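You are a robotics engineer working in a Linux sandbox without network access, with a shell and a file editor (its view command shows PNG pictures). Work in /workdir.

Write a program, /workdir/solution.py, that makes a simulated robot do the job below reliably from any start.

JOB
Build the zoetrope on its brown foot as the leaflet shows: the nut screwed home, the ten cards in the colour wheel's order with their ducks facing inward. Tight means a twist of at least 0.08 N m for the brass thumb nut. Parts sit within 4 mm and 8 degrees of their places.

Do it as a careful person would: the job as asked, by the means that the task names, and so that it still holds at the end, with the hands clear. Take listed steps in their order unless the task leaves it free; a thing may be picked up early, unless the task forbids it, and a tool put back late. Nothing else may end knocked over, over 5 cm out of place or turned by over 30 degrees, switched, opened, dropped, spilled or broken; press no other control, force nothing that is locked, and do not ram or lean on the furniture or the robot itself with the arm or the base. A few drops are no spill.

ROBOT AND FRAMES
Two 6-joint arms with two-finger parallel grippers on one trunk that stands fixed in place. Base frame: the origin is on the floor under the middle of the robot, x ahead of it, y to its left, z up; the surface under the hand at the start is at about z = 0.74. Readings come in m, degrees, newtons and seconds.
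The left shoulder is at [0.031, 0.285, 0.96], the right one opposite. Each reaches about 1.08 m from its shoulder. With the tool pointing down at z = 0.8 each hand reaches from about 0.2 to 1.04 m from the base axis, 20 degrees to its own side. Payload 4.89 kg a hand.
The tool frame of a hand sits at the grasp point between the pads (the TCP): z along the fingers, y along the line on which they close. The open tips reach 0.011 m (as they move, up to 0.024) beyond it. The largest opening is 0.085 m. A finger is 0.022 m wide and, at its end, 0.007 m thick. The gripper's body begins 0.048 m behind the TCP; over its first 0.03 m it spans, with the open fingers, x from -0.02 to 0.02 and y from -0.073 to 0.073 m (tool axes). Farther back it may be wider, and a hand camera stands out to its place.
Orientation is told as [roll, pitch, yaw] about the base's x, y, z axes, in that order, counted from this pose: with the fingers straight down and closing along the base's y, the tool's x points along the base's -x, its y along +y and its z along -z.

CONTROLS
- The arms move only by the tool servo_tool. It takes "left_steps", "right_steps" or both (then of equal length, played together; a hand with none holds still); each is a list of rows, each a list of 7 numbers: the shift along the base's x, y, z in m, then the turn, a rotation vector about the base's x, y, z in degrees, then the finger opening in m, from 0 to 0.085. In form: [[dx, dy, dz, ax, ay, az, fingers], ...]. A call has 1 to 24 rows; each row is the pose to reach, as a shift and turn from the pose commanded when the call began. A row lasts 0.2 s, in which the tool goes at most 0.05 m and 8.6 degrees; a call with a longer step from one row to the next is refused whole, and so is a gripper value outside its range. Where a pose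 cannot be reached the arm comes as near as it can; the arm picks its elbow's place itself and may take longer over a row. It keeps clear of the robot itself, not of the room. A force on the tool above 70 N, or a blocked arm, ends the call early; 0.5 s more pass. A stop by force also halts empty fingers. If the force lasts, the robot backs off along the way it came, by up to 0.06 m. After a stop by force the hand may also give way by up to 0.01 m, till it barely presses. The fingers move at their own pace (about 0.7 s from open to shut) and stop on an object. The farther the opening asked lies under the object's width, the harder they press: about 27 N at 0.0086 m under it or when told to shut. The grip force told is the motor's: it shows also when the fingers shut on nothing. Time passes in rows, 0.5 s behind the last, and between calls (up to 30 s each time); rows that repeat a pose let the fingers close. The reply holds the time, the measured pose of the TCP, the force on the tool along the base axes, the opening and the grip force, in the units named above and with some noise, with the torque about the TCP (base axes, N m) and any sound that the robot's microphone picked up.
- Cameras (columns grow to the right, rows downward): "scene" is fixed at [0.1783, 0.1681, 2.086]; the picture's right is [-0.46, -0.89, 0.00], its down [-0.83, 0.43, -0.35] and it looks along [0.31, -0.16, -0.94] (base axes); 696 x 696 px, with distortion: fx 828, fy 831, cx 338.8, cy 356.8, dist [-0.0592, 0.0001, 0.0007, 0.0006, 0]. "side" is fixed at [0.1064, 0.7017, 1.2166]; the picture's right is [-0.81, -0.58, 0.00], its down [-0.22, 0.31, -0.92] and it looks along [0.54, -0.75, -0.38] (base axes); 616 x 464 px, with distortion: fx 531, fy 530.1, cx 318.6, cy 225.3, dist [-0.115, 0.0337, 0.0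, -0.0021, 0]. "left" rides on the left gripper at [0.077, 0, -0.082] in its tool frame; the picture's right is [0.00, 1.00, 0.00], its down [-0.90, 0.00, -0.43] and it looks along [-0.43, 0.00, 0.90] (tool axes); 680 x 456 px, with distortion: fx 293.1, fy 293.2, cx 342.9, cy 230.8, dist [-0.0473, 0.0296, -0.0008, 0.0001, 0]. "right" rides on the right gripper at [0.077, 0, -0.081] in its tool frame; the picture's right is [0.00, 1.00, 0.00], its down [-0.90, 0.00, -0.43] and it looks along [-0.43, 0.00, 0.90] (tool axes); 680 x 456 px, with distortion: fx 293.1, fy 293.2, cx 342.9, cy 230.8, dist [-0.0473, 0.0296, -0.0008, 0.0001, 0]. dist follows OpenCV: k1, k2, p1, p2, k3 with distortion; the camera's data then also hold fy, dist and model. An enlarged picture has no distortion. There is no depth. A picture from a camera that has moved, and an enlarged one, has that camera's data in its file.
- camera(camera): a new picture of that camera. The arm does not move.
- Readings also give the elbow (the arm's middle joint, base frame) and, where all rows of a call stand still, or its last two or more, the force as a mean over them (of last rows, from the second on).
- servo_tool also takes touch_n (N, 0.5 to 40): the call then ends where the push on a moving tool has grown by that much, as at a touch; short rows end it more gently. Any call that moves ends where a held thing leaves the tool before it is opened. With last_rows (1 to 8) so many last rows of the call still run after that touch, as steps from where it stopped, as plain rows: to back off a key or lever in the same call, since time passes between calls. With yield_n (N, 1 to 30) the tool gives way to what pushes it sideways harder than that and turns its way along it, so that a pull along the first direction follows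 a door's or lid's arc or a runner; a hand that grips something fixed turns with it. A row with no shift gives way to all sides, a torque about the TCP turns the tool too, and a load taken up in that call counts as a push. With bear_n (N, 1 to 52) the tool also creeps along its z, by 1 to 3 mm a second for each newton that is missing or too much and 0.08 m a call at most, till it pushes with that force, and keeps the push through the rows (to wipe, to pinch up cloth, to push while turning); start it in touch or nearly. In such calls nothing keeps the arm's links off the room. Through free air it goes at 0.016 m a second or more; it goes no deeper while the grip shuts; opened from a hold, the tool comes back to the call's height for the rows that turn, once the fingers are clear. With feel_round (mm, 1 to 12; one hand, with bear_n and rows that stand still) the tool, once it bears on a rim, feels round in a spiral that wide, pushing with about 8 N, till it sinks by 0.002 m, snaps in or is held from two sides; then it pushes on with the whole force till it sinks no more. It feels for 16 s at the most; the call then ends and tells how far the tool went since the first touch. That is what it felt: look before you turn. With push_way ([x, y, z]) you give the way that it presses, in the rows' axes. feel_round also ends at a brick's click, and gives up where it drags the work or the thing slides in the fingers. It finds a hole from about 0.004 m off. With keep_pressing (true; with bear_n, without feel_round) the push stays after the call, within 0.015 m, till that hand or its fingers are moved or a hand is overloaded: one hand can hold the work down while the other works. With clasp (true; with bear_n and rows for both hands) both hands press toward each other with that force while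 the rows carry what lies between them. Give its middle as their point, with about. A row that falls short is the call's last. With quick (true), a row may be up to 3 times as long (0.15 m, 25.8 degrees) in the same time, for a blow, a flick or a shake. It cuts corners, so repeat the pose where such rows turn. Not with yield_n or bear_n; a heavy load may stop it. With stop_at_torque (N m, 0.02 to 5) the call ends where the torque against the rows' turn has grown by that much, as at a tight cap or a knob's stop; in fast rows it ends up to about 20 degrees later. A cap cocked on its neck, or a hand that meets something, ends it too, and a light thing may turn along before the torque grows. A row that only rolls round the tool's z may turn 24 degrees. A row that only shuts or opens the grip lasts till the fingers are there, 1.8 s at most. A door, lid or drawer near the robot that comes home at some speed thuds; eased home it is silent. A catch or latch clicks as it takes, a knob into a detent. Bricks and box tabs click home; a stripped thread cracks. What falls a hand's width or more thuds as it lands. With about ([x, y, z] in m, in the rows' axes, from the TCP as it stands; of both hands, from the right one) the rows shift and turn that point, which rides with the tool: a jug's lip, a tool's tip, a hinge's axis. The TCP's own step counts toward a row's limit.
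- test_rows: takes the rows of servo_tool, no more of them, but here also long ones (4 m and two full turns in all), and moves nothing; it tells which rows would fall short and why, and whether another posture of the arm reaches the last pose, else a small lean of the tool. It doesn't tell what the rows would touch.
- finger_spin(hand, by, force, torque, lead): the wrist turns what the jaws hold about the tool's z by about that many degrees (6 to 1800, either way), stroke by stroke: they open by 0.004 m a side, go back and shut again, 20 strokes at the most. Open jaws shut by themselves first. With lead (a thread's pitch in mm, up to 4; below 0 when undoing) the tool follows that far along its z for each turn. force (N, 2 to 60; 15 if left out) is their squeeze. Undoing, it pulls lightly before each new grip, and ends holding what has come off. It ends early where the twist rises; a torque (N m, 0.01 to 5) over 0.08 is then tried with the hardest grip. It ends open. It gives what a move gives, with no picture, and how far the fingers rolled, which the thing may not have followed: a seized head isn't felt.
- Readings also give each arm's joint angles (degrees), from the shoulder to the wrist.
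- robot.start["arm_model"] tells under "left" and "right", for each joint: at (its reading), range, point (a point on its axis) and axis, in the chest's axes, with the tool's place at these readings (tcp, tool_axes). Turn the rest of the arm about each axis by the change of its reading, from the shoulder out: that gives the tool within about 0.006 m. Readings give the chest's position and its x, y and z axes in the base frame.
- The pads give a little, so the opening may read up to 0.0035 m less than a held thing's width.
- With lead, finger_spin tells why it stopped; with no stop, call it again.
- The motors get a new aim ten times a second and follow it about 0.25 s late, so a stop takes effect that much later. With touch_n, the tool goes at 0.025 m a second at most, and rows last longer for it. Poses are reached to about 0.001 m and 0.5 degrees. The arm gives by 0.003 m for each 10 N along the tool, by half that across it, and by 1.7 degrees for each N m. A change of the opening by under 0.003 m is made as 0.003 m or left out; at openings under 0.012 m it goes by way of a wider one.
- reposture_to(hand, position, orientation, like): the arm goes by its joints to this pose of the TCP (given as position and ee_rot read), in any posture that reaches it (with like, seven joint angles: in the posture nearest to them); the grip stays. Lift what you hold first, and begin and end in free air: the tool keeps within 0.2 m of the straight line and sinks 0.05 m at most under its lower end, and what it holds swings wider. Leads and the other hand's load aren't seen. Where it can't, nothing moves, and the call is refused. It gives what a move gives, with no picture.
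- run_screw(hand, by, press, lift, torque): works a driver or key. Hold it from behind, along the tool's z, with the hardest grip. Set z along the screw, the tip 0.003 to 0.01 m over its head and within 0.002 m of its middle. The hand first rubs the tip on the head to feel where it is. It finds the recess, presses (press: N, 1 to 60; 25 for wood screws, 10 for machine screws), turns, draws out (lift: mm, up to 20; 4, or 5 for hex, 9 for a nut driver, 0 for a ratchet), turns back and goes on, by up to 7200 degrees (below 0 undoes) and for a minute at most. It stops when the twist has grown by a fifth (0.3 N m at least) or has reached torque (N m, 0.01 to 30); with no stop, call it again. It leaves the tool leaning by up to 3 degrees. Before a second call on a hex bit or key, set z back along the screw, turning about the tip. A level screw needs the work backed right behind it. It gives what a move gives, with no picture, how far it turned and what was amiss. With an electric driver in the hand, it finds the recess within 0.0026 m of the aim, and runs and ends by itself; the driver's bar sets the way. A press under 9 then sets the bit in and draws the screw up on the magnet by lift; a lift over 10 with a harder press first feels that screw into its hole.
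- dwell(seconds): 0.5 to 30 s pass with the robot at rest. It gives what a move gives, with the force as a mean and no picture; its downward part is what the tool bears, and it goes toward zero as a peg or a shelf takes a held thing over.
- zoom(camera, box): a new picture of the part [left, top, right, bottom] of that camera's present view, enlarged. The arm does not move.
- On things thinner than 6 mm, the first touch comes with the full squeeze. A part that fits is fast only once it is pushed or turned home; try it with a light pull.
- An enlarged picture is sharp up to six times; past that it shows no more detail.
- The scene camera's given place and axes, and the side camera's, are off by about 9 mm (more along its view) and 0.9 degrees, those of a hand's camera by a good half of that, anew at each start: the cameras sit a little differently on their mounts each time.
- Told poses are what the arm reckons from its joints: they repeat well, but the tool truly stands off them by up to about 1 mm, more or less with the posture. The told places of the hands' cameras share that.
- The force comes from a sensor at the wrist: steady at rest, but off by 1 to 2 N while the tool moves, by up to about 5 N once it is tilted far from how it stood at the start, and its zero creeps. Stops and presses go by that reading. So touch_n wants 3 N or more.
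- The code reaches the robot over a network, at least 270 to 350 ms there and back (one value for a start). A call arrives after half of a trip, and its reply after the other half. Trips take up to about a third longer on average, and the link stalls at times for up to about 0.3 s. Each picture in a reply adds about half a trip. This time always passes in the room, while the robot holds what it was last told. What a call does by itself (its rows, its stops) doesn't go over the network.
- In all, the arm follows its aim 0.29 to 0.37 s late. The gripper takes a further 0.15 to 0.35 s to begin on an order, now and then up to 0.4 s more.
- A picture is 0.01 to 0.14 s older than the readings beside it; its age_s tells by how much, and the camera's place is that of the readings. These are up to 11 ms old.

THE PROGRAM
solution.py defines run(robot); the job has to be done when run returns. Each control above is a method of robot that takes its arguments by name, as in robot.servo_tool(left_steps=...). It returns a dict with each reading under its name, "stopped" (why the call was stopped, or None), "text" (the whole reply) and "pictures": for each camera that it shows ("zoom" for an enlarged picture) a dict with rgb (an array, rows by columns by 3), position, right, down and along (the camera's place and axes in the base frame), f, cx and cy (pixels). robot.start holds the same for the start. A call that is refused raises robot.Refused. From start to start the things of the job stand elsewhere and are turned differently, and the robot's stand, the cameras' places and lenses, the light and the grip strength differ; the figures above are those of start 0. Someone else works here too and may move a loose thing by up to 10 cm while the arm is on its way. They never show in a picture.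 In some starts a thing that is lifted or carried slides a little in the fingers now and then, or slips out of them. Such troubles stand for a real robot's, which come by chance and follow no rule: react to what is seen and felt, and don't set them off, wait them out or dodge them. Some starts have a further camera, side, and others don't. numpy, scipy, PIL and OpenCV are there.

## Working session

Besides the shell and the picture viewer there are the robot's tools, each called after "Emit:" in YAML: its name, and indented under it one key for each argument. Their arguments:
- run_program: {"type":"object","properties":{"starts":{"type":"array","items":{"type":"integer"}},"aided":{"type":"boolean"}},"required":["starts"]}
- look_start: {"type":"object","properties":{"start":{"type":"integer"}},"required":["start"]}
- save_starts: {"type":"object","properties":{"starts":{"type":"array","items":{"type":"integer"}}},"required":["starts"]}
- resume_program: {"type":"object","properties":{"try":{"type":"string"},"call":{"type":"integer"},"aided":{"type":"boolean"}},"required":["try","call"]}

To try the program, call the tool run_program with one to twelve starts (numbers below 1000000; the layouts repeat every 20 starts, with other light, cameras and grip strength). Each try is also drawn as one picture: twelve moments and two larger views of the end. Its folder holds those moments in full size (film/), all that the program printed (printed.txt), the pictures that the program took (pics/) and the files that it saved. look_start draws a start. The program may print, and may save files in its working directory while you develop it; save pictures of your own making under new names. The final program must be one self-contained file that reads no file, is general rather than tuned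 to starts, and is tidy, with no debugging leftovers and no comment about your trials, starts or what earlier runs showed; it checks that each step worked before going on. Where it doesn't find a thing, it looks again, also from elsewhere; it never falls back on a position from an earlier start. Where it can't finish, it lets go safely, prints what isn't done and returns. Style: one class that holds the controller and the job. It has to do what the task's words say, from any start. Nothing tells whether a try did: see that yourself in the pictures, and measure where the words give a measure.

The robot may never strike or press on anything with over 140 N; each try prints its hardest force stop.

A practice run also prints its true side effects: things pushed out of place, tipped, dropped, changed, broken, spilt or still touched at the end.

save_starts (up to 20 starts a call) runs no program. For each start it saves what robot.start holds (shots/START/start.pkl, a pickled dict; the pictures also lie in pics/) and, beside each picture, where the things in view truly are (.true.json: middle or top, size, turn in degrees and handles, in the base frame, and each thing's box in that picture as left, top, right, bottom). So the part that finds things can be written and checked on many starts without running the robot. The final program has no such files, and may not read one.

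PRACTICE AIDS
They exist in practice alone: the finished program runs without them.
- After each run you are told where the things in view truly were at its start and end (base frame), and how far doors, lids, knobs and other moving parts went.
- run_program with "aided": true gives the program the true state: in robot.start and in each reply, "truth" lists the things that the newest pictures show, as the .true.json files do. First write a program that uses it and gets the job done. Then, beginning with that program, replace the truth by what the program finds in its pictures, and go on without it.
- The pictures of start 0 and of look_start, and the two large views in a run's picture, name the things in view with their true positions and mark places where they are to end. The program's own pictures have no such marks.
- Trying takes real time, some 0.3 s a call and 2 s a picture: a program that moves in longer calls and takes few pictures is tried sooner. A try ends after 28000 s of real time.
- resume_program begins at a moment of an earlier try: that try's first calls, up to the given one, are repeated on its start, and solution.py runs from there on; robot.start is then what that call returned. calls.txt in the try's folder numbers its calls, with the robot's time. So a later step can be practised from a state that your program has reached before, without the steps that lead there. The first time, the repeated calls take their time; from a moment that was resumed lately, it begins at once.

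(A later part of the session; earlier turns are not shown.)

Emit:
run_program:
  starts: [200,218,205]
  aided: true

```text
start 200: the program ran to its end; ended at 794 s after 408 calls; force stops 0; side effects: none; picture: runs/011_start200/film.png
truly, at the start (base frame, m): bearing bead middle [0.73, -0.04, 0.763], turned -109.0 degrees; drum disc middle [0.524, 0.173, 0.776], turned 31.0 degrees; picture card middle [0.73, -0.19, 0.796], turned -90.0 degrees; picture card middle [0.58, -0.31, 0.796], turned -90.0 degrees; picture card middle [0.73, -0.31, 0.796], turned -90.0 degrees; picture card middle [0.58, -0.19, 0.796], turned -90.0 degrees; picture card middle [0.655, -0.28, 0.796], turned -90.0 degrees; picture card middle [0.655, -0.16, 0.796], turned -90.0 degrees; picture card middle [0.73, -0.25, 0.796], turned -90.0 degrees; picture card middle [0.58, -0.25, 0.796], turned -90.0 degrees; picture card middle [0.655, -0.22, 0.796], turned -90.0 degrees; picture card middle [0.655, -0.34, 0.796], turned -90.0 degrees; drum band middle [0.791, 0.331, 0.768], turned -8.0 degrees; thick washer middle [0.786, -0.201, 0.76], turned -75.0 degrees; brass thumb nut middle [0.824, -0.012, 0.763], turned -144.0 degrees; zoetrope foot middle [0.62, -0.015, 0.807], turned -90.0 degrees
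truly, at the end (base frame, m): bearing bead middle [0.62, -0.015, 0.789], turned 8.0 degrees; drum disc middle [0.619, -0.015, 0.816], turned 0.0 degrees; picture card middle [0.581, -0.069, 0.836], turned 144.0 degrees; picture card middle [0.557, -0.035, 0.836], turned 108.0 degrees; picture card middle [0.557, 0.005, 0.836], turned 72.0 degrees; picture card middle [0.581, 0.038, 0.836], turned 35.0 degrees; picture card middle [0.619, 0.051, 0.836], turned 0.0 degrees; picture card middle [0.657, 0.037, 0.836], turned -36.0 degrees; picture card middle [0.682, 0.005, 0.836], turned -72.0 degrees; picture card middle [0.68, -0.035, 0.836], turned -108.0 degrees; picture card middle [0.657, -0.067, 0.836], turned -144.0 degrees; picture card middle [0.619, -0.081, 0.836], turned -180.0 degrees; drum band middle [0.619, -0.018, 0.823], turned -43.0 degrees; thick washer middle [0.62, -0.015, 0.84], turned 17.0 degrees; brass thumb nut middle [0.62, -0.015, 0.852], turned -145.0 degrees; orange t-shirt middle [0.694, 0.557, 0.778], its own corners (two of the hem, then the upper outer ends) [[0.65, 0.572, 0.745], [0.705, 0.575, 0.745], [0.793, 0.576, 0.745], [0.649, 0.505, 0.745]], the middle of its top edge [0.724, 0.555, 0.801], 19% lying open
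.7] [ 0.2 -2.3 -0. ] F [-0.5, -0.2, 0.1] w 0.0024
[345 680s] r in slot -1.5 | tcp [-60.3 -63.2 120.3] [ 0.2 -2.3 -0. ] F [0.1, -0.6, 1.5] w 0.0024
[346 683s] r swung | tcp [-23.9 -51.6 120.1] [35.6 -2.3  0. ] F [-0.2, -0.7, 0.0] w 0.0024
[352 695s] r gripped brown | tcp [ -24.9 -205.    80.4] [90.   0.2  0.2] F [-0.3, 0.4, 0.7] w 0.0024
[356 701s] r drum [-60.8  -0.1  40. ] yaw 17.7 tilt 0.1 share 0.48 | tcp [-61.4 -83.5 143.3] [ 0.  -2.4 -0. ] F [-0.2, -0.6, 1.1] w 0.0024
[357 701s] r card [-0.1 -0.1  0.1  0.1 -0.1 -0. ] share 0.83 [ 0.375  -0.4434] | tcp [-61.4 -83.5 143.3] [ 0.  -2.4 -0. ] F [-0.2, -0.6, 1.1] w 0.0024
[362 711s] r brought [ 0.54 -0.47  0.69] | tcp [-60.5 -62.9 134. ] [ 0.  -2.4 -0. ] F [0.4, -0.8, 0.3] w 0.0024
[363 714s] r in slot -0.3 | tcp [-60.6 -62.9 121. ] [ 0.  -2.3 -0.1] F [0.0, 0.5, 1.9] w 0.0024
[364 717s] r swung | tcp [-23.6 -51.2 120.8] [36.3 -2.5 -0. ] F [0.4, -0.3, 1.2] w 0.0024
[370 729s] r gripped white | tcp [ -24.7 -324.8   80.4] [90.2  0.2 -0. ] F [-0.3, -0.5, 0.3] w 0.0024
[374 735s] r drum [-60.7   0.1  40. ] yaw -17.9 tilt 0.1 share 0.42 | tcp [-60.6 -82.9 143.7] [ 0.1 -2.7 -0.1] F [0.0, -0.5, 0.5] w 0.0024
[375 735s] r card [-0.5 -0.1  0.7  0.1  0.1 -0. ] share 0.75 [-0.0004 -0.0364] | tcp [-60.6 -82.9 143.7] [ 0.1 -2.7 -0.1] F [0.0, -0.5, 0.5] w 0.0024
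[378 742s] r brought [-0.01  0.14 -0.22] | tcp [-60.3 -61.9 132.5] [ 0.1 -2.6 -0.1] F [-0.8, -0.3, 0.0] w 0.0024
[379 745s] r in slot -1.2 | tcp [-60.1 -62.7 119.5] [ 0.1 -2.6 -0.1] F [0.0, 0.6, 0.5] w 0.0024
[383 751s] l measure band [111.  346.1   0.6] tilt 0.5 share 0.73 | tcp [131.8 348.4 159.8] [ 0.  -0.2 -0.3] F [0.2, -0.5, 0.8] w 0.0852
plan band left [-0.  0. -0.] cost -1.03 clear 89.2 spare 177
[385 755s] l measure band [111.3 346.3   0.4] tilt 0.3 share 0.76 | tcp [110.6 272.8  99.5] [ 0.2  0.6 -0.1] F [0.6, -0.2, 1.1] w 0.0236
[388 762s] l gripped band | tcp [111.1 272.5  39.5] [-0.2  0.5 -0.5] F [0.2, -0.8, 1.4] w 0.0024
[394 771s] l band held [-0.1  0.   0.   0.3 -0.2  0. ] share 0.54 | tcp [-102.8  -60.8  171.5] [-35.1   0.7  -0.8] F [0.6, 0.2, 1.0] w 0.0024
[397 774s] l band held [-0. -0. -0. -0.  0.  0.] share 0.53 | tcp [-102.7  -60.7  172.7] [-35.1   0.2  -0.7] F [0.7, -0.2, 1.0] w 0.0024
[401 781s] l brought [-0.   -0.22 -0.04] | tcp [-102.8  -60.7  159.5] [-35.1   0.2  -0.7] F [0.1, -0.2, 1.2] w 0.0024
[402 784s] l band down [-0.0604 -0.0013  0.1033] | tcp [-102.6  -61.5  142.8] [-35.1   0.2  -0.7] F [0.7, 0.2, 1.2] w 0.0024
real 763 calls 408

start 218: the program ran to its end; ended at 189 s after 108 calls; force stops 0; side effects: none; picture: runs/011_start218/film.png
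truly, at the start (base frame, m): bearing bead middle [0.951, 0.074, 0.763], turned -139.0 degrees; drum disc middle [0.657, 0.133, 0.775], turned -98.0 degrees; picture card middle [0.88, -0.24, 0.796], turned -90.0 degrees; picture card middle [0.73, -0.36, 0.796], turned -90.0 degrees; picture card middle [0.88, -0.36, 0.796], turned -90.0 degrees; picture card middle [0.73, -0.24, 0.796], turned -90.0 degrees; picture card middle [0.805, -0.33, 0.796], turned -90.0 degrees; picture card middle [0.805, -0.21, 0.796], turned -90.0 degrees; picture card middle [0.88, -0.3, 0.796], turned -90.0 degrees; picture card middle [0.73, -0.3, 0.796], turned -90.0 degrees; picture card middle [0.805, -0.27, 0.796], turned -90.0 degrees; picture card middle [0.805, -0.39, 0.796], turned -90.0 degrees; drum band middle [0.98, 0.261, 0.768], turned 65.0 degrees; thick washer middle [0.9, 0.081, 0.76], turned 89.0 degrees; brass thumb nut middle [0.915, -0.14, 0.763], turned 139.0 degrees; zoetrope foot middle [0.77, -0.065, 0.807], turned -90.0 degrees
truly, at the end (base frame, m): bearing bead middle [0.77, -0.065, 0.789], turned -146.0 degrees; drum disc middle [0.657, 0.133, 0.775], turned -98.0 degrees; picture card middle [0.88, -0.24, 0.796], turned -90.0 degrees; picture card middle [0.73, -0.36, 0.796], turned -90.0 degrees; picture card middle [0.88, -0.36, 0.796], turned -90.0 degrees; picture card middle [0.73, -0.24, 0.796], turned -90.0 degrees; picture card middle [0.805, -0.33, 0.796], turned -90.0 degrees; picture card middle [0.805, -0.21, 0.796], turned -90.0 degrees; picture card middle [0.88, -0.3, 0.796], turned -90.0 degrees; picture card middle [0.73, -0.3, 0.796], turned -90.0 degrees; picture card middle [0.805, -0.27, 0.796], turned -90.0 degrees;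 picture card middle [0.805, -0.39, 0.796], turned -90.0 degrees; drum band middle [0.98, 0.261, 0.768], turned 65.0 degrees; thick washer middle [0.9, 0.081, 0.76], turned 89.0 degrees; brass thumb nut middle [0.915, -0.14, 0.763], turned 139.0 degrees; zoetrope foot middle [0.77, -0.065, 0.807], turned -90.0 degrees
isc [-230.8   95.6   -1.4] tilt 14.1 share 0.10 | tcp [-177.1  198.2   99.9] [ -8.1   1.6 -10.9] F [0.6, -0.4, 0.3] w 0.0444
[83 155s] l measure disc [-169.4  198.1   -1.1] tilt 11.2 share 0.82 | tcp [-136.   188.   159.8] [0.1 0.1 0. ] F [0.0, -0.1, -0.1] w 0.0849
plan disc left [ -8.   2. -11.] cost -0.58 clear 138.3 spare 311
[86 160s] l measure disc [-172.3  200.3   -3.6] tilt 10.5 share 0.20 | tcp [-177.6  197.7   99.1] [ -8.4   1.6 -11.2] F [0.0, -0.5, 0.4] w 0.0447
[87 160s] l measure disc [-230.4   95.    -2.8] tilt 13.1 share 0.10 | tcp [-177.6  197.7   99.1] [ -8.4   1.6 -11.2] F [0.0, -0.5, 0.4] w 0.0447
[90 164s] l measure disc [-169.4  197.9   -1.1] tilt 11.2 share 0.80 | tcp [-136.4  188.1  160.7] [-0.1  0.   0.2] F [0.1, -0.3, -0.5] w 0.0849
plan disc left [ -8.   2. -11.] cost -0.58 clear 138.3 spare 311
[93 169s] l measure disc [-172.7  200.1   -2.5] tilt 9.0 share 0.19 | tcp [-177.   197.8   99.4] [ -8.    1.6 -11.2] F [0.4, -0.6, -0.2] w 0.0447
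[94 169s] l measure disc [-232.    97.6   -3. ] tilt 12.1 share 0.07 | tcp [-177.   197.8   99.4] [ -8.    1.6 -11.2] F [0.4, -0.6, -0.2] w 0.0447
[97 174s] l measure disc [-169.4  198.    -1.1] tilt 11.2 share 0.81 | tcp [-135.8  188.6  159.9] [-0.2 -0.  -0.3] F [0.1, 0.0, -0.3] w 0.0849
plan disc left [ -8.   2. -11.] cost -0.58 clear 138.3 spare 311
[100 178s] l measure disc [-172.3  200.3   -3.7] tilt 10.7 share 0.21 | tcp [-178.3  197.4   99.1] [ -8.    1.8 -11. ] F [0.2, -0.5, 0.2] w 0.0447
[101 178s] l measure disc [-233.7   98.3    0.3] tilt 13.2 share 0.12 | tcp [-178.3  197.4   99.1] [ -8.    1.8 -11. ] F [0.2, -0.5, 0.2] w 0.0447
[104 182s] l measure disc [-169.5  198.    -1.1] tilt 11.2 share 0.81 | tcp [-135.9  188.3  160.6] [-0.2 -0.2  0.3] F [0.5, -0.5, -0.5] w 0.0849
plan disc left [ -8.   2. -11.] cost -0.58 clear 138.4 spare 311
[107 187s] l measure disc [-172.5  200.1   -3.2] tilt 9.8 share 0.18 | tcp [-177.   197.5   99.5] [ -8.3   1.5 -11.3] F [0.5, -0.5, 0.2] w 0.0447
[108 187s] l measure disc [-232.3   97.    -2.5] tilt 13.1 share 0.09 | tcp [-177.   197.5   99.5] [ -8.3   1.5 -11.3] F [0.5, -0.5, 0.2] w 0.0447
Traceback (most recent call last):
  File "solution.py", line 8, in run
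    try: z.build()
         ~~~~~~~^^
  File "/workdir/dev/sol.py", line 1224, in build
    hand = self.mount_part(name)
  File "/workdir/dev/sol.py", line 1049, in mount_part
    raise RuntimeError(f"the {name} could not be mounted")
RuntimeError: the disc could not be mounted
real 148 calls 108

start 205: the program ran to its end; ended at 862 s after 452 calls; force stops 0; side effects: none; picture: runs/011_start205/film.png
truly, at the start (base frame, m): bearing bead middle [0.838, -0.018, 0.763], turned -64.0 degrees; drum disc middle [0.677, 0.066, 0.776], turned 99.0 degrees; picture card middle [0.83, -0.29, 0.796], turned -90.0 degrees; picture card middle [0.68, -0.41, 0.796], turned -90.0 degrees; picture card middle [0.83, -0.41, 0.796], turned -90.0 degrees; picture card middle [0.68, -0.29, 0.796], turned -90.0 degrees; picture card middle [0.755, -0.38, 0.796], turned -90.0 degrees; picture card middle [0.755, -0.26, 0.796], turned -90.0 degrees; picture card middle [0.83, -0.35, 0.796], turned -90.0 degrees; picture card middle [0.68, -0.35, 0.796], turned -90.0 degrees; picture card middle [0.755, -0.32, 0.796], turned -90.0 degrees; picture card middle [0.755, -0.44, 0.796], turned -90.0 degrees; drum band middle [0.928, 0.227, 0.765], turned 142.0 degrees; thick washer middle [0.923, 0.0, 0.76], turned -156.0 degrees; brass thumb nut middle [0.931, -0.084, 0.763], turned -41.0 degrees; zoetrope foot middle [0.72, -0.115, 0.807], turned -90.0 degrees
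truly, at the end (base frame, m): bearing bead middle [0.72, -0.115, 0.789], turned 10.0 degrees; drum disc middle [0.72, -0.115, 0.816], turned 36.0 degrees; picture card middle [0.682, -0.167, 0.836], turned 144.0 degrees; picture card middle [0.657, -0.136, 0.836], turned 109.0 degrees; picture card middle [0.657, -0.095, 0.836], turned 72.0 degrees; picture card middle [0.681, -0.062, 0.836], turned 36.0 degrees; picture card middle [0.72, -0.049, 0.836], turned 0.0 degrees; picture card middle [0.758, -0.062, 0.836], turned -36.0 degrees; picture card middle [0.782, -0.095, 0.836], turned -72.0 degrees; picture card middle [0.781, -0.135, 0.836], turned -108.0 degrees; picture card middle [0.757, -0.167, 0.836], turned -144.0 degrees; picture card middle [0.72, -0.181, 0.836], turned 180.0 degrees; drum band middle [0.721, -0.112, 0.823], turned 57.0 degrees; thick washer middle [0.72, -0.116, 0.84], turned -142.0 degrees; brass thumb nut middle [0.72, -0.116, 0.852], turned -49.0 degrees; orange t-shirt middle [0.794, 0.457, 0.778], its own corners (two of the hem, then the upper outer ends) [[0.75, 0.472, 0.745], [0.805, 0.475, 0.745], [0.893, 0.476, 0.745], [0.749, 0.406, 0.745]], the middle of its top edge [0.823, 0.455, 0.801], 19% lying open
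 F [-0.1, -0.3, 1.2] w 0.0025
[394 760s] r gripped brown | tcp [ -24.4 -204.7   80.8] [90.  -0.1  0.1] F [-0.2, 0.1, -0.6] w 0.0025
[398 766s] r drum [-60.4  -0.8  40.1] yaw -17.7 tilt 0.1 share 0.48 | tcp [-60.5 -83.7 143.9] [ 0.1 -2.1  0.1] F [-0.2, -0.1, -0.4] w 0.0025
[399 766s] r card [ 0.2 -0.   1.   0.1 -0.1 -0. ] share 0.62 [ 0.3739 -0.4093] | tcp [-60.5 -83.7 143.9] [ 0.1 -2.1  0.1] F [-0.2, -0.1, -0.4] w 0.0025
[404 775s] r brought [-0.36 -0.8   0.63] | tcp [-60.6 -64.5 133.3] [ 0.1 -2.1  0.1] F [-0.4, 0.4, -0.5] w 0.0025
[405 779s] r STOP stopped in row 11 (right hand): the force on the tool changed by as much as was asked; the commanded pose now  | tcp [-60.1 -64.  120.2] [ 0.2 -2.   0.1] F [-0.4, 1.0, 0.3] w 0.0025
[405 779s] r in slot -0.5 | tcp [-60.1 -64.  120.2] [ 0.2 -2.   0.1] F [-0.4, 1.0, 0.3] w 0.0025
[406 782s] r swung | tcp [-22.8 -52.4 120.7] [36.1 -1.7  0.1] F [-0.9, -0.1, -0.2] w 0.0025
[412 793s] r gripped white | tcp [ -24.8 -325.3   80.1] [89.9  0.  -0. ] F [-0.5, 0.5, -0.7] w 0.0025
[416 800s] r drum [-60.3  -1.1  39.8] yaw 17.9 tilt 0.1 share 0.42 | tcp [-59.4 -84.  143.1] [ 0.2 -2.1  0.4] F [-0.4, 0.0, -0.5] w 0.0025
[417 800s] r card [ 0.6 -0.   0.7  0.1  0.  -0.1] share 0.75 [-0.0059 -0.0232] | tcp [-59.4 -84.  143.1] [ 0.2 -2.1  0.4] F [-0.4, 0.0, -0.5] w 0.0025
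[422 809s] r brought [-0.33 -0.12  0.21] | tcp [-60.9 -64.  132.3] [ 0.2 -2.1  0.4] F [-0.6, 0.2, -0.5] w 0.0025
[423 812s] r in slot -0.4 | tcp [-61.1 -63.9 119.7] [ 0.2 -1.9  0.3] F [-0.2, 0.8, 1.5] w 0.0025
[427 819s] l measure band [145.6 341.2  -1.9] tilt 11.7 share 0.76 | tcp [145.4 349.6 159.9] [ 0. -0.  0.] F [0.3, -0.2, -0.4] w 0.0853
plan band left [61.  8.  9.] cost -0.80 clear 15.9 spare 55
[429 824s] l measure band [145.9 341.1  -3.1] tilt 10.3 share 0.76 | tcp [ 90.2 380.4 106.5] [60.5  7.8  8.6] F [0.0, -0.3, 0.2] w 0.0239
[432 830s] l gripped band | tcp [ 91.5 380.6  45.6] [60.5  7.8  8.7] F [-0.1, -0.2, 0.4] w 0.0025
[438 839s] l band held [-0.  -0.3 -0.3  1.   1.4  0. ] share 0.68 | tcp [-30.9  64.1 176.2] [-24.8   2.2  -0.3] F [0.0, 0.0, -0.8] w 0.0025
[441 842s] l band held [-0.1  0.1 -0.1  0.   0.1  0. ] share 0.67 | tcp [-28.4  64.8 173.8] [-24.8   0.8   0.1] F [0.2, -0.1, -0.1] w 0.0025
[445 849s] l brought [ 0.05  0.3  -0.24] | tcp [-29.5  65.2 161.1] [-24.8   0.8   0.1] F [0.7, 0.3, 0.1] w 0.0025
[446 852s] l band down [-0.0603 -0.      0.1016] | tcp [-29.5  65.4 142.9] [-24.8   0.8   0.1] F [-0.1, -0.6, -0.3] w 0.0025
real 851 calls 452
```

```bash
cd /workdir; ls; ls dev dev/src runs; wc -l dev/src/* dev/sol.py; cat dev/build.sh; cat solution.py; cat dev/harness.py
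```

```text
dev
pics
runs
shots
solution.py
start0
dev:
C.pkl
D.pkl
__pycache__
base.py
base2.py
build.sh
cams9.pkl
data.py
harness.py
m.jpg
m2.jpg
mont.py
o1.png
o16.png
o3.png
scene_0.jpg
scene_12.jpg
scene_18.jpg
scene_6.jpg
sheet.py
side_0.jpg
side_12.jpg
side_18.jpg
side_6.jpg
sol.py
src
t1.py
t10.py
t11.py
t12.py
t13.py
t14.py
t15.py
t16.py
t17.py
t18.py
t19.py
t2.py
t20.py
t3.py
t4.py
t5.py
t6.py
t7.py
t8.py
t9.py
vis.py

dev/src:
a_head.py
a_parts.py
b_robot.py
c_job.py

runs:
002_start0
003_start0
004_start0
004_start12
005_start0
006_start0
007_start0
008_start0
009_start0
010_start101
010_start102
010_start103
010_start104
010_start105
010_start108
010_start110
010_start112
010_start114
010_start116
010_start118
010_start119
011_start200
011_start205
011_start218
   237 dev/src/a_head.py
   264 dev/src/a_parts.py
   258 dev/src/b_robot.py
   475 dev/src/c_job.py
  1234 dev/sol.py
  2468 total
#!/bin/bash
cd /workdir/dev; cat src/*.py > sol.py
import sys, traceback
sys.path.insert(0,'/workdir/dev')
from sol import *
from harness import Rec
np.set_printoptions(precision=4,suppress=True,linewidth=200)
def run(robot):
    r=Rec(robot); z=Zoetrope(r)
    try: z.build()
    except Exception: traceback.print_exc(file=sys.stdout)
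    r.save()
import pickle, time, os, glob, json, numpy as np, cv2
class Rec:
    """records replies; optionally replays the first n of an earlier log, then goes live"""
    def __init__(s,robot=None,replay=None,n=None,out='log.pkl'):
        s.r=robot; s.log=[]; s.out=out; s.k=0; s.t0=time.time()
        s.old=pickle.load(open(replay,'rb')) if replay else None
        s.n=n if n is not None else (len(s.old)-1 if s.old else 0)
        s.start=s.unpack(s.old[0][2]) if s.old else robot.start
        s.log.append(s.old[0] if s.old else ('start',{},s.pack(s.start))); s.truth={}; s.note(s.start)
        s.Refused=robot.Refused if robot is not None else type('Refused',(Exception,),{})
    def note(s,r):
        s.now=r.get('truth') or []
        for t in s.now: s.truth[t['name']]=t
    def pack(s,r):
        r=dict(r); r['pictures']={k:{**P,'rgb':cv2.imencode('.png',np.ascontiguousarray(P['rgb']),[cv2.IMWRITE_PNG_COMPRESSION,1])[1]} for k,P in (r.get('pictures') or {}).items()}; return r
    @staticmethod
    def unpack(r):
        r=dict(r); r['pictures']={k:{**P,'rgb':cv2.imdecode(P['rgb'],1)} for k,P in r['pictures'].items()}; return r
    def __getattr__(s,name):
        if name.startswith('__'): raise AttributeError(name)
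        def f(**k):
            s.k+=1
            if s.old and s.k<=s.n:
                e=s.old[s.k]
                if e[0]!=name: raise EOFError(f'replay diverged at {s.k}: {e[0]} recorded, {name} asked')
                s.log.append(e); r=s.unpack(e[2])
            elif s.r is None: raise EOFError('end of log')
            else:
                r=getattr(s.r,name)(**k); s.log.append((name,k,s.pack(r)))
            s.note(r); return r
        return f
    def save(s):
        pickle.dump(s.log,open(s.out,'wb')); print('real %.0f calls %d'%(time.time()-s.t0,s.k))
```

```bash
cd /workdir/dev; cat src/a_head.py src/a_parts.py
```

```text
"""Builds the zoetrope: bead, disc, washer, nut, ten cards and band, in the leaflet's order.

All places are in the board's frame: origin at the middle of the mat's top, x toward the
leaflet, y toward the colour wheel. The mat's printed grid gives each hand camera's pose in
that frame, and every part is measured where it lies and again in the hand.
"""
from types import SimpleNamespace

import cv2
import numpy as np
from scipy.optimize import least_squares, linear_sum_assignment
from scipy.spatial.transform import Rotation

HANDS = ("left", "right")
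SIDE = {"left": 1.0, "right": -1.0}
DOWN = np.diag([-1.0, 1.0, -1.0])
UP = np.array([0.0, 0.0, 1.0])
WIDE = 0.085

# The kit, in metres.
BOARD_THICKNESS = 0.016
MAT = np.array([0.164, 0.399])
CELL = np.array([0.049697, 0.049875])
MAT_COLOUR = np.array([0.787, 1.0, 1.243])
FOOT_PLACE, FOOT_RADIUS, FOOT_TOP = np.array([-0.06, 0.0, 0.0]), 0.055, 0.026
SHOULDER, THREAD_START, TIP, TIP_RADIUS = 0.088, 0.095, 0.101, 0.0021
PARTS = {  # seat: height of its underside when mounted; pinch: height of the fingertips on it
    "bead": SimpleNamespace(radius=0.011, height=0.014, hole=0.0043, seat=0.026, pinch=0.005),
    "disc": SimpleNamespace(radius=0.014, height=0.040, hole=0.0043, seat=0.040, pinch=0.017),
    "washer": SimpleNamespace(radius=0.013, height=0.008, hole=0.0043, seat=0.080, pinch=0.002),
    "nut": SimpleNamespace(radius=0.0128, height=0.014, hole=0.0033, seat=0.089, pinch=0.004),
}
DISC_RADIUS, RIM, SLOT_RADIUS, SLOT_FLOOR = 0.079, 0.015, 0.066, 0.005
BAND_OUTER, BAND_INNER, BAND_HEIGHT, BAND_PINCH = 0.0746, 0.0721, 0.024, 0.009
CARD_WIDTH, CARD_THICKNESS, CARD_HEIGHT, CARD_PINCH = 0.036, 0.0024, 0.072, 0.020
CARD_TOPS = PARTS["disc"].seat + SLOT_FLOOR + CARD_HEIGHT
RACK_CORNERS, RACK_TOP, RACK_FLOOR = np.array([[-0.116, -0.351], [0.064, -0.118]]), 0.016, 0.004
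RACK_ROWS = {-0.1: (-0.175, -0.235, -0.295), -0.025: (-0.145, -0.205, -0.265, -0.325), 0.05: (-0.175, -0.235, -0.295)}
PEGS = ((0.08, 0.035), (0.08, 0.105))
WHEEL = np.array([-0.0785, 0.3385, 0.0])
COLOURS = {  # redness and blueness on a card; brightness, redness and blueness on the wheel
    "red": ((1.00, -0.12), (-0.34, 0.77, -0.05)), "orange": ((0.59, -0.73), (0.18, 0.26, -0.34)),
    "yellow": ((0.24, -0.95), (0.44, -0.01, -0.45)), "green": ((-0.56, -0.68), (0.40, -0.53, -0.59)),
    "teal": ((-0.95, -0.08), (0.41, -0.87, -0.01)), "blue": ((-0.61, 0.38), (0.25, -0.49, 0.25)),
    "purple": ((0.35, 0.60), (-0.15, 0.34, 0.57)), "pink": ((0.41, 0.19), (0.28, 0.16, 0.15)),
    "brown": ((0.37, -0.43), (-0.12, 0.30, -0.33)), "white": ((0.00, 0.00), (0.47, -0.03, 0.04)),
}


# ---------------------------------------------------------------- geometry

def pose(position=(0, 0, 0), rotation=np.eye(3)):
    matrix = np.eye(4)
    matrix[:3, :3] = rotation
    matrix[:3, 3] = position
    return matrix


def turn(yaw=0.0, roll=0.0, pitch=0.0):
    return Rotation.from_euler("xyz", [roll, pitch, yaw], degrees=True).as_matrix()


def tool_pose(position, yaw=0.0, roll=0.0, pitch=0.0):
    return pose(position, turn(yaw, roll, pitch) @ DOWN)


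def tool_angles(tool):
    """Yaw, roll and pitch of a tool pose."""
    roll, pitch, yaw = Rotation.from_matrix(tool[:3, :3] @ DOWN).as_euler("xyz", degrees=True)
    return np.array([yaw, roll, pitch])


def motion(six):
    """The pose for a shift and a rotation vector."""
    return pose(six[:3], Rotation.from_rotvec(six[3:6]).as_matrix())


def six_of(matrix):
    return np.r_[matrix[:3, 3], Rotation.from_matrix(matrix[:3, :3]).as_rotvec()]


def shifted(matrix, shift):
    return pose(shift) @ matrix


def apply(matrix, points):
    return np.asarray(points) @ matrix[:3, :3].T + matrix[:3, 3]


def inverse(matrix):
    return pose(-matrix[:3, :3].T @ matrix[:3, 3], matrix[:3, :3].T)


def heading(degrees):
    angle = np.radians(degrees)
    return np.stack([np.cos(angle), np.sin(angle), np.zeros_like(angle)], -1)


def bearing(vector):
    return np.degrees(np.arctan2(vector[1], vector[0]))


def wrap(degrees, period=360.0):
    return (degrees + period / 2) % period - period / 2


def tilt_of(matrix):
    return np.degrees(np.arccos(np.clip(matrix[2, 2], -1, 1)))


def segment(start, end, step):
    """An outline, as rows of point and tangent, along a straight line."""
    start, end = np.asarray(start, float), np.asarray(end, float)
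    length = np.linalg.norm(end - start)
    count = max(2, int(round(length / step)))
    points = start + (np.arange(count)[:, None] + 0.5) / count * (end - start)
    return np.hstack([points, np.tile((end - start) / length, (count, 1))])


def circle(radius, height, count=72):
    angles = np.arange(count) * 360.0 / count
    return np.hstack([radius * heading(angles) + height * UP, heading(angles + 90)])


def grid_outline():
    """The mat's printed lines, without their crossings."""
    xs, ys = np.arange(-3, 4) * CELL[0] - 0.00025, (np.arange(16) - 7.5) * CELL[1] - 0.00025
    lines = [segment((x, a + 0.004, 0), (x, b - 0.004, 0), 0.006) for x in xs for a, b in zip(ys, ys[1:])]
    lines += [segment((a + 0.004, y, 0), (b - 0.004, y, 0), 0.006) for y in ys for a, b in zip(xs, xs[1:])]
    return np.vstack(lines)


# ---------------------------------------------------------------- pictures

def make_view(picture):
    """A picture with its camera's pose as the robot tells it."""
    u, _, v = np.linalg.svd(np.array([picture["right"], picture["down"], picture["along"]]).T)
    told = pose(picture["position"], u @ v)
    return SimpleNamespace(rgb=np.asarray(picture["rgb"], np.float32), told=told, pose=told, f=picture["f"],
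                           centre=np.array([picture["cx"], picture["cy"]]) - 0.5, hidden=None, white=None)


def project(view, points):
    local = (np.asarray(points) - view.pose[:3, 3]) @ view.pose[:3, :3]
    return local[..., :2] / np.maximum(local[..., 2:], 1e-4) * view.f + view.centre


def sample(image, pixels, outside=np.nan):
    flat = np.clip(pixels, -9, 9999).astype(np.float32).reshape(-1, pixels.shape[-2], 2)
    values = cv2.remap(image, flat, None, cv2.INTER_LINEAR, borderValue=[outside] * 4)
    return values.reshape(pixels.shape[:-1] + image.shape[2:])


def in_sight(view, pixels):
    """Whether these pixels lie in the picture and clear of the camera's own gripper."""
    hidden = view.hidden if view.hidden is not None else np.zeros(view.rgb.shape[:2], np.float32)
    return sample(hidden, pixels, 1.0) < 0.01


def plane_points(middle, half, step):
    """A level raster of points round a middle."""
    xs, ys = (np.arange(-round(h / step), round(h / step) + 1) * step for h in half)
    return np.stack([*np.meshgrid(xs, ys, indexing="ij"), np.zeros((len(xs), len(ys)))], -1) + middle


def blueness(rgb):
    return (rgb[..., 2] - rgb[..., 0]) / (rgb[..., 2] + rgb[..., 0] + 20)


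def find_lines(profile, offsets, scale):
    """Where a thin bright line on blue crosses each profile, and whether one does."""
    flank = np.maximum(3.0, 0.0016 * scale)[:, None]
    left, middle, right = profile(offsets - flank), profile(offsets), profile(offsets + flank)
    on_mat = (blueness(left) > 0.07) & (blueness(right) > 0.07) & (np.abs(left - right).max(-1) < 25)
    strength = np.nan_to_num(np.where(on_mat, middle[..., 0] - np.maximum(left[..., 0], right[..., 0]), 0))
    found = offsets[np.arange(len(offsets)), strength.argmax(1)]
    for _ in range(2):
        near = found[:, None] + np.linspace(-1, 1, 15) * flank
        red = np.nan_to_num(profile(near)[..., 0])
        red -= np.maximum(red[:, :1], red[:, -1:])
        red = np.clip(red - 0.15 * red.max(1, keepdims=True), 0, None) + 1e-6
        found = (red * near).sum(1) / red.sum(1)
    return found, strength.max(1) > 10


def match_outline(view, outline, placement, reach, finder):
    """Pairs outline points with image features that lie within reach, across the outline."""
    points = apply(placement, outline[:, :3])
    pixels = project(view, points)
    seen = in_sight(view, pixels[None])[0]
    outline, points, pixels = outline[seen], points[seen], pixels[seen]
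    if not len(points):
        return None
    along = project(view, points + 1e-4 * outline[:, 3:6] @ placement[:3, :3].T) - pixels
    along /= np.linalg.norm(along, axis=1, keepdims=True) + 1e-12
    across = along[:, ::-1] * [-1, 1]
    scale = view.f / ((points - view.pose[:3, 3]) @ view.pose[:3, 2])

    def profile(offsets):
        line = pixels[:, None] + offsets[..., None] * across[:, None]
        return sum(sample(view.rgb, line + k * along[:, None]) for k in (-1.5, 0, 1.5)) / 3

    span = np.maximum(reach * scale, 2.0)
    found, good = finder(profile, span[:, None] * np.linspace(-1, 1, 41), scale)
    return SimpleNamespace(view=view, points=outline[good, :3], across=across[good], scale=scale[good],
                           pixels=(pixels + found[:, None] * across)[good], looked=len(points))


def fit_outline(views, outline, guess, slack, reaches, finder, start=None):
    """Refines a thing's pose so that its outline meets the pictures.

    slack holds the expected errors of the guess along and about its own axes (m, degrees).
    Returns the pose, how many points agree with it, and their share of those in sight.
    """
    slack = np.r_[slack[:3], np.radians(slack[3:])]
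    change = np.zeros(6) if start is None else six_of(inverse(guess) @ start) / slack
    for reach in reaches:
        placement = guess @ motion(change * slack)
        matches = [match_outline(view, outline(view, placement) if callable(outline) else outline,
                                 placement, reach, finder) for view in views]
        matches = [m for m in matches if m is not None]
        if sum(len(m.points) for m in matches) < 12:
            return guess, 0, 0.0
        noise = np.concatenate([np.maximum(0.3, 0.15 * reach * m.scale) for m in matches])

        def misses(trial):
            there = guess @ motion(trial * slack)
            return np.concatenate([((project(m.view, apply(there, m.points)) - m.pixels) * m.across).sum(1)
                                   for m in matches]) / noise

        for _ in range(6):
            error = misses(change)
            slopes = np.stack([(misses(change + 1e-3 * axis) - error) / 1e-3 for axis in np.eye(6)], 1)
            weighted = slopes.T * (0.25 / (1 + error ** 2) ** 1.5)
            change = change - np.linalg.solve(weighted @ slopes + np.eye(6), weighted @ error + change)
    agree = int((np.abs(misses(change)) < 2).sum())
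    return guess @ motion(change * slack), agree, agree / sum(m.looked for m in matches)


# ---------------------------------------------------------------- the parts in pictures

def white_of(view):
    """The colour that a grey as bright as the mat would have in this view."""
    pixels = project(view, plane_points(np.zeros(3), MAT, 0.005))
    colours = sample(view.rgb, pixels, 0.0)[in_sight(view, pixels)]
    colours = colours[blueness(colours) > 0.08]
    return (np.median(colours, 0) + 8) / MAT_COLOUR if len(colours) > 30 else np.full(3, 150.0)


def tones(view, rgb):
    """Brightness, redness and blueness on a log scale, free of the exposure and the colour cast."""
    level = np.log((rgb + 8) / view.white)
    return level[..., 1], level[..., 0] - level[..., 1], level[..., 2] - level[..., 1]


def ramp(value, zero, one):
    return np.clip((value - zero) / (one - zero), 0, 1)


def likeness(view, rgb, name):
    """How well colours suit a part, from 0 to 1."""
    light, red, blue = tones(view, rgb)
    if name == "bead":
        return ramp(light, 0.1, 0.3) * ramp(np.hypot(red, blue), 0.22, 0.12)
    if name == "washer":
        return ramp(light, -0.15, -0.35) * ramp(np.hypot(red, blue), 0.22, 0.12)
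    if name == "nut":
        return ramp(blue, -0.65, -0.85) * ramp(red, 0.55, 0.45)
    if name == "band":
        return ramp(red, 0.45, 0.75) * ramp(blue, -0.4, -0.25)
    return ramp(light, -0.05, 0.2) * ramp(red - blue, -0.15, -0.02)


def ring_mean(image, inner, outer, step):
    reach = int(outer / step) + 1
    distance = np.hypot(*np.mgrid[-reach:reach + 1, -reach:reach + 1]) * step
    kernel = ((distance >= inner) & (distance <= outer)).astype(np.float32)
    return cv2.filter2D(image.astype(np.float32), -1, kernel / kernel.sum())


def darkness(rgb, size):
    """How much darker than its surroundings each pixel of a thin feature is."""
    green = np.log(rgb[..., 1] + 8)
    return cv2.morphologyEx(green, cv2.MORPH_BLACKHAT, np.ones((size, size), np.uint8))


def score_map(view, name, points, step):
    """How much each point of a level raster looks like the middle of the part's top."""
    pixels = project(view, points)
    seen = in_sight(view, pixels)
    rgb = sample(view.rgb, pixels, 0.0)
    like = likeness(view, rgb, name) * seen
    if name == "band":
        score = 1.5 * (ring_mean(like, 0.070, 0.078, step) - ring_mean(like, 0, 0.05, step))
        return score, ring_mean(seen, 0.07, 0.078, step) > 0.6
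    if name == "disc":
        slots = ramp(darkness(rgb, 5), 0.05, 0.3) * seen
        score = 2 * (ring_mean(slots, 0.062, 0.071, step) - ring_mean(slots, 0.02, 0.048, step))
        return score * ring_mean(like, 0, 0.052, step), ring_mean(seen, 0.06, 0.07, step) > 0.7
    part = PARTS[name]
    score = ring_mean(like, part.hole + 0.001, part.radius - 0.001, step)
    score -= ring_mean(like, part.radius + 0.004, part.radius + 0.008, step)
    score -= (0.2 if name == "washer" else 0.6) * ring_mean(like, 0, part.hole - 0.001, step)
    if name == "washer":
        score *= 1 - 0.6 * (np.linalg.norm((points - WHEEL)[..., :2], axis=-1) < 0.02)
    return score, ring_mean(seen, 0, part.radius, step) > 0.95


def candidates(views, name, floor=0.0, middle=(0, 0), half=(0.3, 0.5)):
    """The likeliest places for a part that stands on a floor, best first, each with its score."""
    step = 0.001 if name in ("bead", "washer", "nut") else 0.002
    top = {"band": BAND_HEIGHT / 2, "disc": RIM}.get(name) or PARTS[name].height
    points = plane_points(np.array([*middle[:2], floor + top]), half, step)
    maps = [score_map(view, name, points, step) for view in views]
    total = sum(np.clip(score, 0, None) ** 2 * seen for score, seen in maps)
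    score = np.sqrt(total / np.maximum(sum(seen for _, seen in maps), 1)).astype(np.float32)
    peaks = np.argwhere((score == cv2.dilate(score, np.ones((25, 25), np.uint8))) & (score > 0.15))
    peaks = sorted(peaks.tolist(), key=lambda peak: -score[peak[0], peak[1]])[:4]
    return [(points[i, j] - top * UP, float(score[i, j])) for i, j in peaks]


def edge_finder(measure=None, least=0.06):
    """Finds the step in each profile: any change of colour, or a fall of the measure from inside to outside."""
    def finder(profile, offsets, scale):
        inside, outside = profile(offsets - 1), profile(offsets + 1)
        if measure is None:
            step = np.linalg.norm(np.log((inside + 30) / (outside + 30)), axis=-1)
        else:
            step = measure(inside) - measure(outside)
        step = np.nan_to_num(step)
        rows = np.arange(len(step))
        best = (step * np.exp(-0.5 * np.linspace(-1, 1, step.shape[1]) ** 2)).argmax(1)
        weight = np.clip(step - 0.6 * step[rows, best, None], 0, None) + 1e-9
        weight *= np.abs(offsets - offsets[rows, best, None]) < 2.5
        good = (step[rows, best] > least) & (best > 0) & (best < step.shape[1] - 1)
        return (weight * offsets).sum(1) / weight.sum(1), good
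    return finder


def brightness(rgb):
    return np.log(rgb.mean(-1) + 30)


def redness(rgb):
    return np.log((rgb[..., 0] + 20) / (rgb[..., 1] + 20))


def reversed_outline(outline):
    return outline * [1, 1, 1, -1, -1, -1]


def wall_faces_camera(view, placement, outline):
    camera = apply(inverse(placement), view.pose[:3, 3])
    return ((camera - outline[:, :3])[:, :2] * outline[:, :2]).sum(1) > 0


def ring_outline(name):
    part = PARTS[name]

    def outline(view, placement):
        circles = [circle(part.radius, part.height), circle(part.hole, part.height, 36)]
        if name in ("bead", "washer"):
            base = circle(part.radius, 0)
            circles.append(base[wall_faces_camera(view, placement, base)])
        return np.vstack(circles)
    return outline


def band_outline(view, placement):
    """The edges between the band's red and what lies behind it."""
    outer, inner = circle(BAND_OUTER, 0, 180), reversed_outline(circle(BAND_INNER, 0, 180))
    outer[:, 2] = np.where(wall_faces_camera(view, placement, outer), 0, BAND_HEIGHT)
    inner[:, 2] = np.where(wall_faces_camera(view, placement, inner), BAND_HEIGHT, 0)
    return np.vstack([outer, inner])


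def decagon(apothem, height, half=0.015, step=0.004):
    """The middle stretch of each of ten sides, the first of which faces along x."""
    side = segment((apothem, -half, height), (apothem, half, height), step)
    return np.vstack([np.hstack([side[:, :3] @ turn(36 * k).T, side[:, 3:] @ turn(36 * k).T]) for k in range(10)])


def disc_outline():
    """The edges of the rim's bright top, of the slots below it and of the hub's hole."""
    falling = [decagon(0.075, RIM), decagon(0.0633, RIM), decagon(0.0646, RIM - 0.002)]
    rising = [decagon(0.056, RIM), decagon(0.0687, RIM), decagon(0.0674, RIM - 0.002),
              circle(PARTS["disc"].hole, PARTS["disc"].height, 36)]
    return np.vstack(falling + [reversed_outline(edge) for edge in rising])


def leanings(degrees):
    """No lean, and a lean by each of these angles toward eight sides."""
    return [np.eye(3)] + [Rotation.from_rotvec(angle * heading(way), degrees=True).as_matrix()
                          for angle in degrees for way in range(0, 360, 45)]


def raster(*ranges):
    """The motions for every combination of shifts along x, y, z (m) and turns about them (degrees)."""
    six = np.stack(np.meshgrid(*ranges, indexing="ij"), -1).reshape(-1, 6).astype(float)
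    motions = np.tile(np.eye(4), (len(six), 1, 1))
    motions[:, :3, 3], motions[:, :3, :3] = six[:, :3], Rotation.from_rotvec(six[:, 3:], degrees=True).as_matrix()
    return motions


def spread(half, step):
    return np.arange(-round(half / step), round(half / step) + 1) * step


def best_guess(view, outline, guesses, width):
    """The guess whose outline runs along the most change of colour, taken over this width."""
    scale = view.f / ((guesses[len(guesses) // 2, :3, 3] - view.pose[:3, 3]) @ view.pose[:3, 2])
    level = cv2.GaussianBlur(np.log(view.rgb + 30), (0, 0), max(0.7, 0.4 * width * scale))
    side = np.cross(outline[:, 3:], UP)
    side = np.where(np.linalg.norm(side, axis=1, keepdims=True) > 0.5, side, [1.0, 0, 0])
    scores = []
    for batch in np.array_split(guesses, len(guesses) // 2000 + 1):
        first, second = (project(view, (outline[:, :3] + sign * width * side) @ batch[:, :3, :3].transpose(0, 2, 1)
                                 + batch[:, None, :3, 3]) for sign in (-1, 1))
        change = np.linalg.norm(sample(level, first) - sample(level, second), axis=-1)
        scores.append((np.tanh(np.nan_to_num(change) / 0.25) * in_sight(view, first)).mean(1))
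    return guesses[np.concatenate(scores).argmax()]


def fit_ring(view, name, guess, slack, motions):
    outline = ring_outline(name)
    start = best_guess(view, outline(view, guess)[::2], guess @ motions, 0.0007)
    return fit_outline([view], outline, guess, slack, (0.002, 0.001, 0.0005), edge_finder(), start)


def card_outline():
    """The lower edges of a card's face, and the rim of the white oval on it."""
    x, y, angles = CARD_WIDTH / 2, CARD_THICKNESS / 2, np.radians(np.arange(150, 390, 8))
    oval = np.c_[0.0165 * np.cos(angles), np.full(len(angles), y), 0.0418 + 0.0225 * np.sin(angles)]
    along = np.gradient(oval, axis=0)
    return np.vstack([segment((-x, y, 0), (x, y, 0), 0.0015), segment((-x, y, 0), (-x, y, 0.045), 0.002),
                      segment((x, y, 0), (x, y, 0.045), 0.002),
                      np.hstack([oval, along / np.linalg.norm(along, axis=1, keepdims=True)])[5:-5]])


def card_colour(view, place, heights):
    """Redness and blueness of a card's face at these heights on it, or None if they are not in sight."""
    points = [[x, CARD_THICKNESS / 2, z] for x in np.linspace(-0.014, 0.014, 9) for z in heights]
    pixels = project(view, apply(place, points))[None]
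    colours = sample(view.rgb, pixels)[in_sight(view, pixels)]
    return np.array(tones(view, np.median(colours, 0))[1:]) if len(colours) > 5 else None


def name_colours(samples, kind):
    """Gives each of ten samples its own colour's name; also returns the worst mismatch."""
    known = np.array([values[kind] for values in COLOURS.values()])
    cost = np.linalg.norm(np.array(samples)[:, None] - known, axis=-1)
    rows, columns = linear_sum_assignment(cost ** 2)
    return [list(COLOURS)[k] for k in columns], cost[rows, columns].max()


def fit_band(views, guess, slack):
    return fit_outline(views, band_outline, guess, slack, (0.016, 0.008, 0.004, 0.002, 0.001),
                       edge_finder(redness, 0.12))


def fit_disc(view, guess, slack):
    """The disc's pose: first its turn and lean by the dark slots, then all of it by the edges."""
    scale = view.f / ((guess[:3, 3] - view.pose[:3, 3]) @ view.pose[:3, 2])
    dark = cv2.GaussianBlur(ramp(darkness(view.rgb, int(0.008 * scale) | 1), 0.05, 0.5), (0, 0), 0.0008 * scale)
    slots, dividers = (decagon(SLOT_RADIUS, RIM - 0.002, 0.018)[:, :3],
                       SLOT_RADIUS / np.cos(np.radians(18)) * heading(np.arange(18, 360, 36)) + RIM * UP)

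    def score(place):
        return sum(weight * sample(dark, project(view, apply(place, points))[None], 0.0).mean()
                   for weight, points in ((1, slots), (-0.3, dividers)))

    def climb(place):
        for size in (2.0, 1.0, 0.5):
            steps = np.minimum(slack, size * np.array([0.001, 0.001, 0.002, 1.5, 1.5, 1.5]))
            steps = [motion(sign * step) for step in np.diag(np.r_[steps[:3], np.radians(steps[3:])])
                     for sign in (1, -1)]
            for _ in range(8):
                best = max([place] + [place @ step for step in steps], key=score)
                if best is place:
                    break
                place = best
        return place

    leans = leanings([10] if slack[3] > 4 else [])
    starts = sorted((guess @ pose(rotation=lean @ turn(yaw)) for lean in leans for yaw in range(-18, 18, 4)), key=score)
    rough = max(map(climb, starts[-6:]), key=score)
    level = guess @ pose(rotation=turn(bearing((inverse(guess) @ rough)[:3, 0])))
    return fit_outline([view], disc_outline(), level, slack, (0.0015, 0.001, 0.0006, 0.0006),
                       edge_finder(brightness, 0.02), start=rough)


def terrain(point, disc_mounted):
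    """The height of what a loose thing would lie on at this place."""
    from_foot = np.linalg.norm((point - FOOT_PLACE)[:2])
    if disc_mounted and from_foot < 0.056:
        return PARTS["disc"].seat + SLOT_FLOOR
    if from_foot < FOOT_RADIUS and not disc_mounted:
        return FOOT_TOP
    if (point[:2] > RACK_CORNERS[0]).all() and (point[:2] < RACK_CORNERS[1]).all():
        return RACK_TOP
    return 0.0 if (np.abs(point[:2]) < MAT + 0.002).all() else -BOARD_THICKNESS
```

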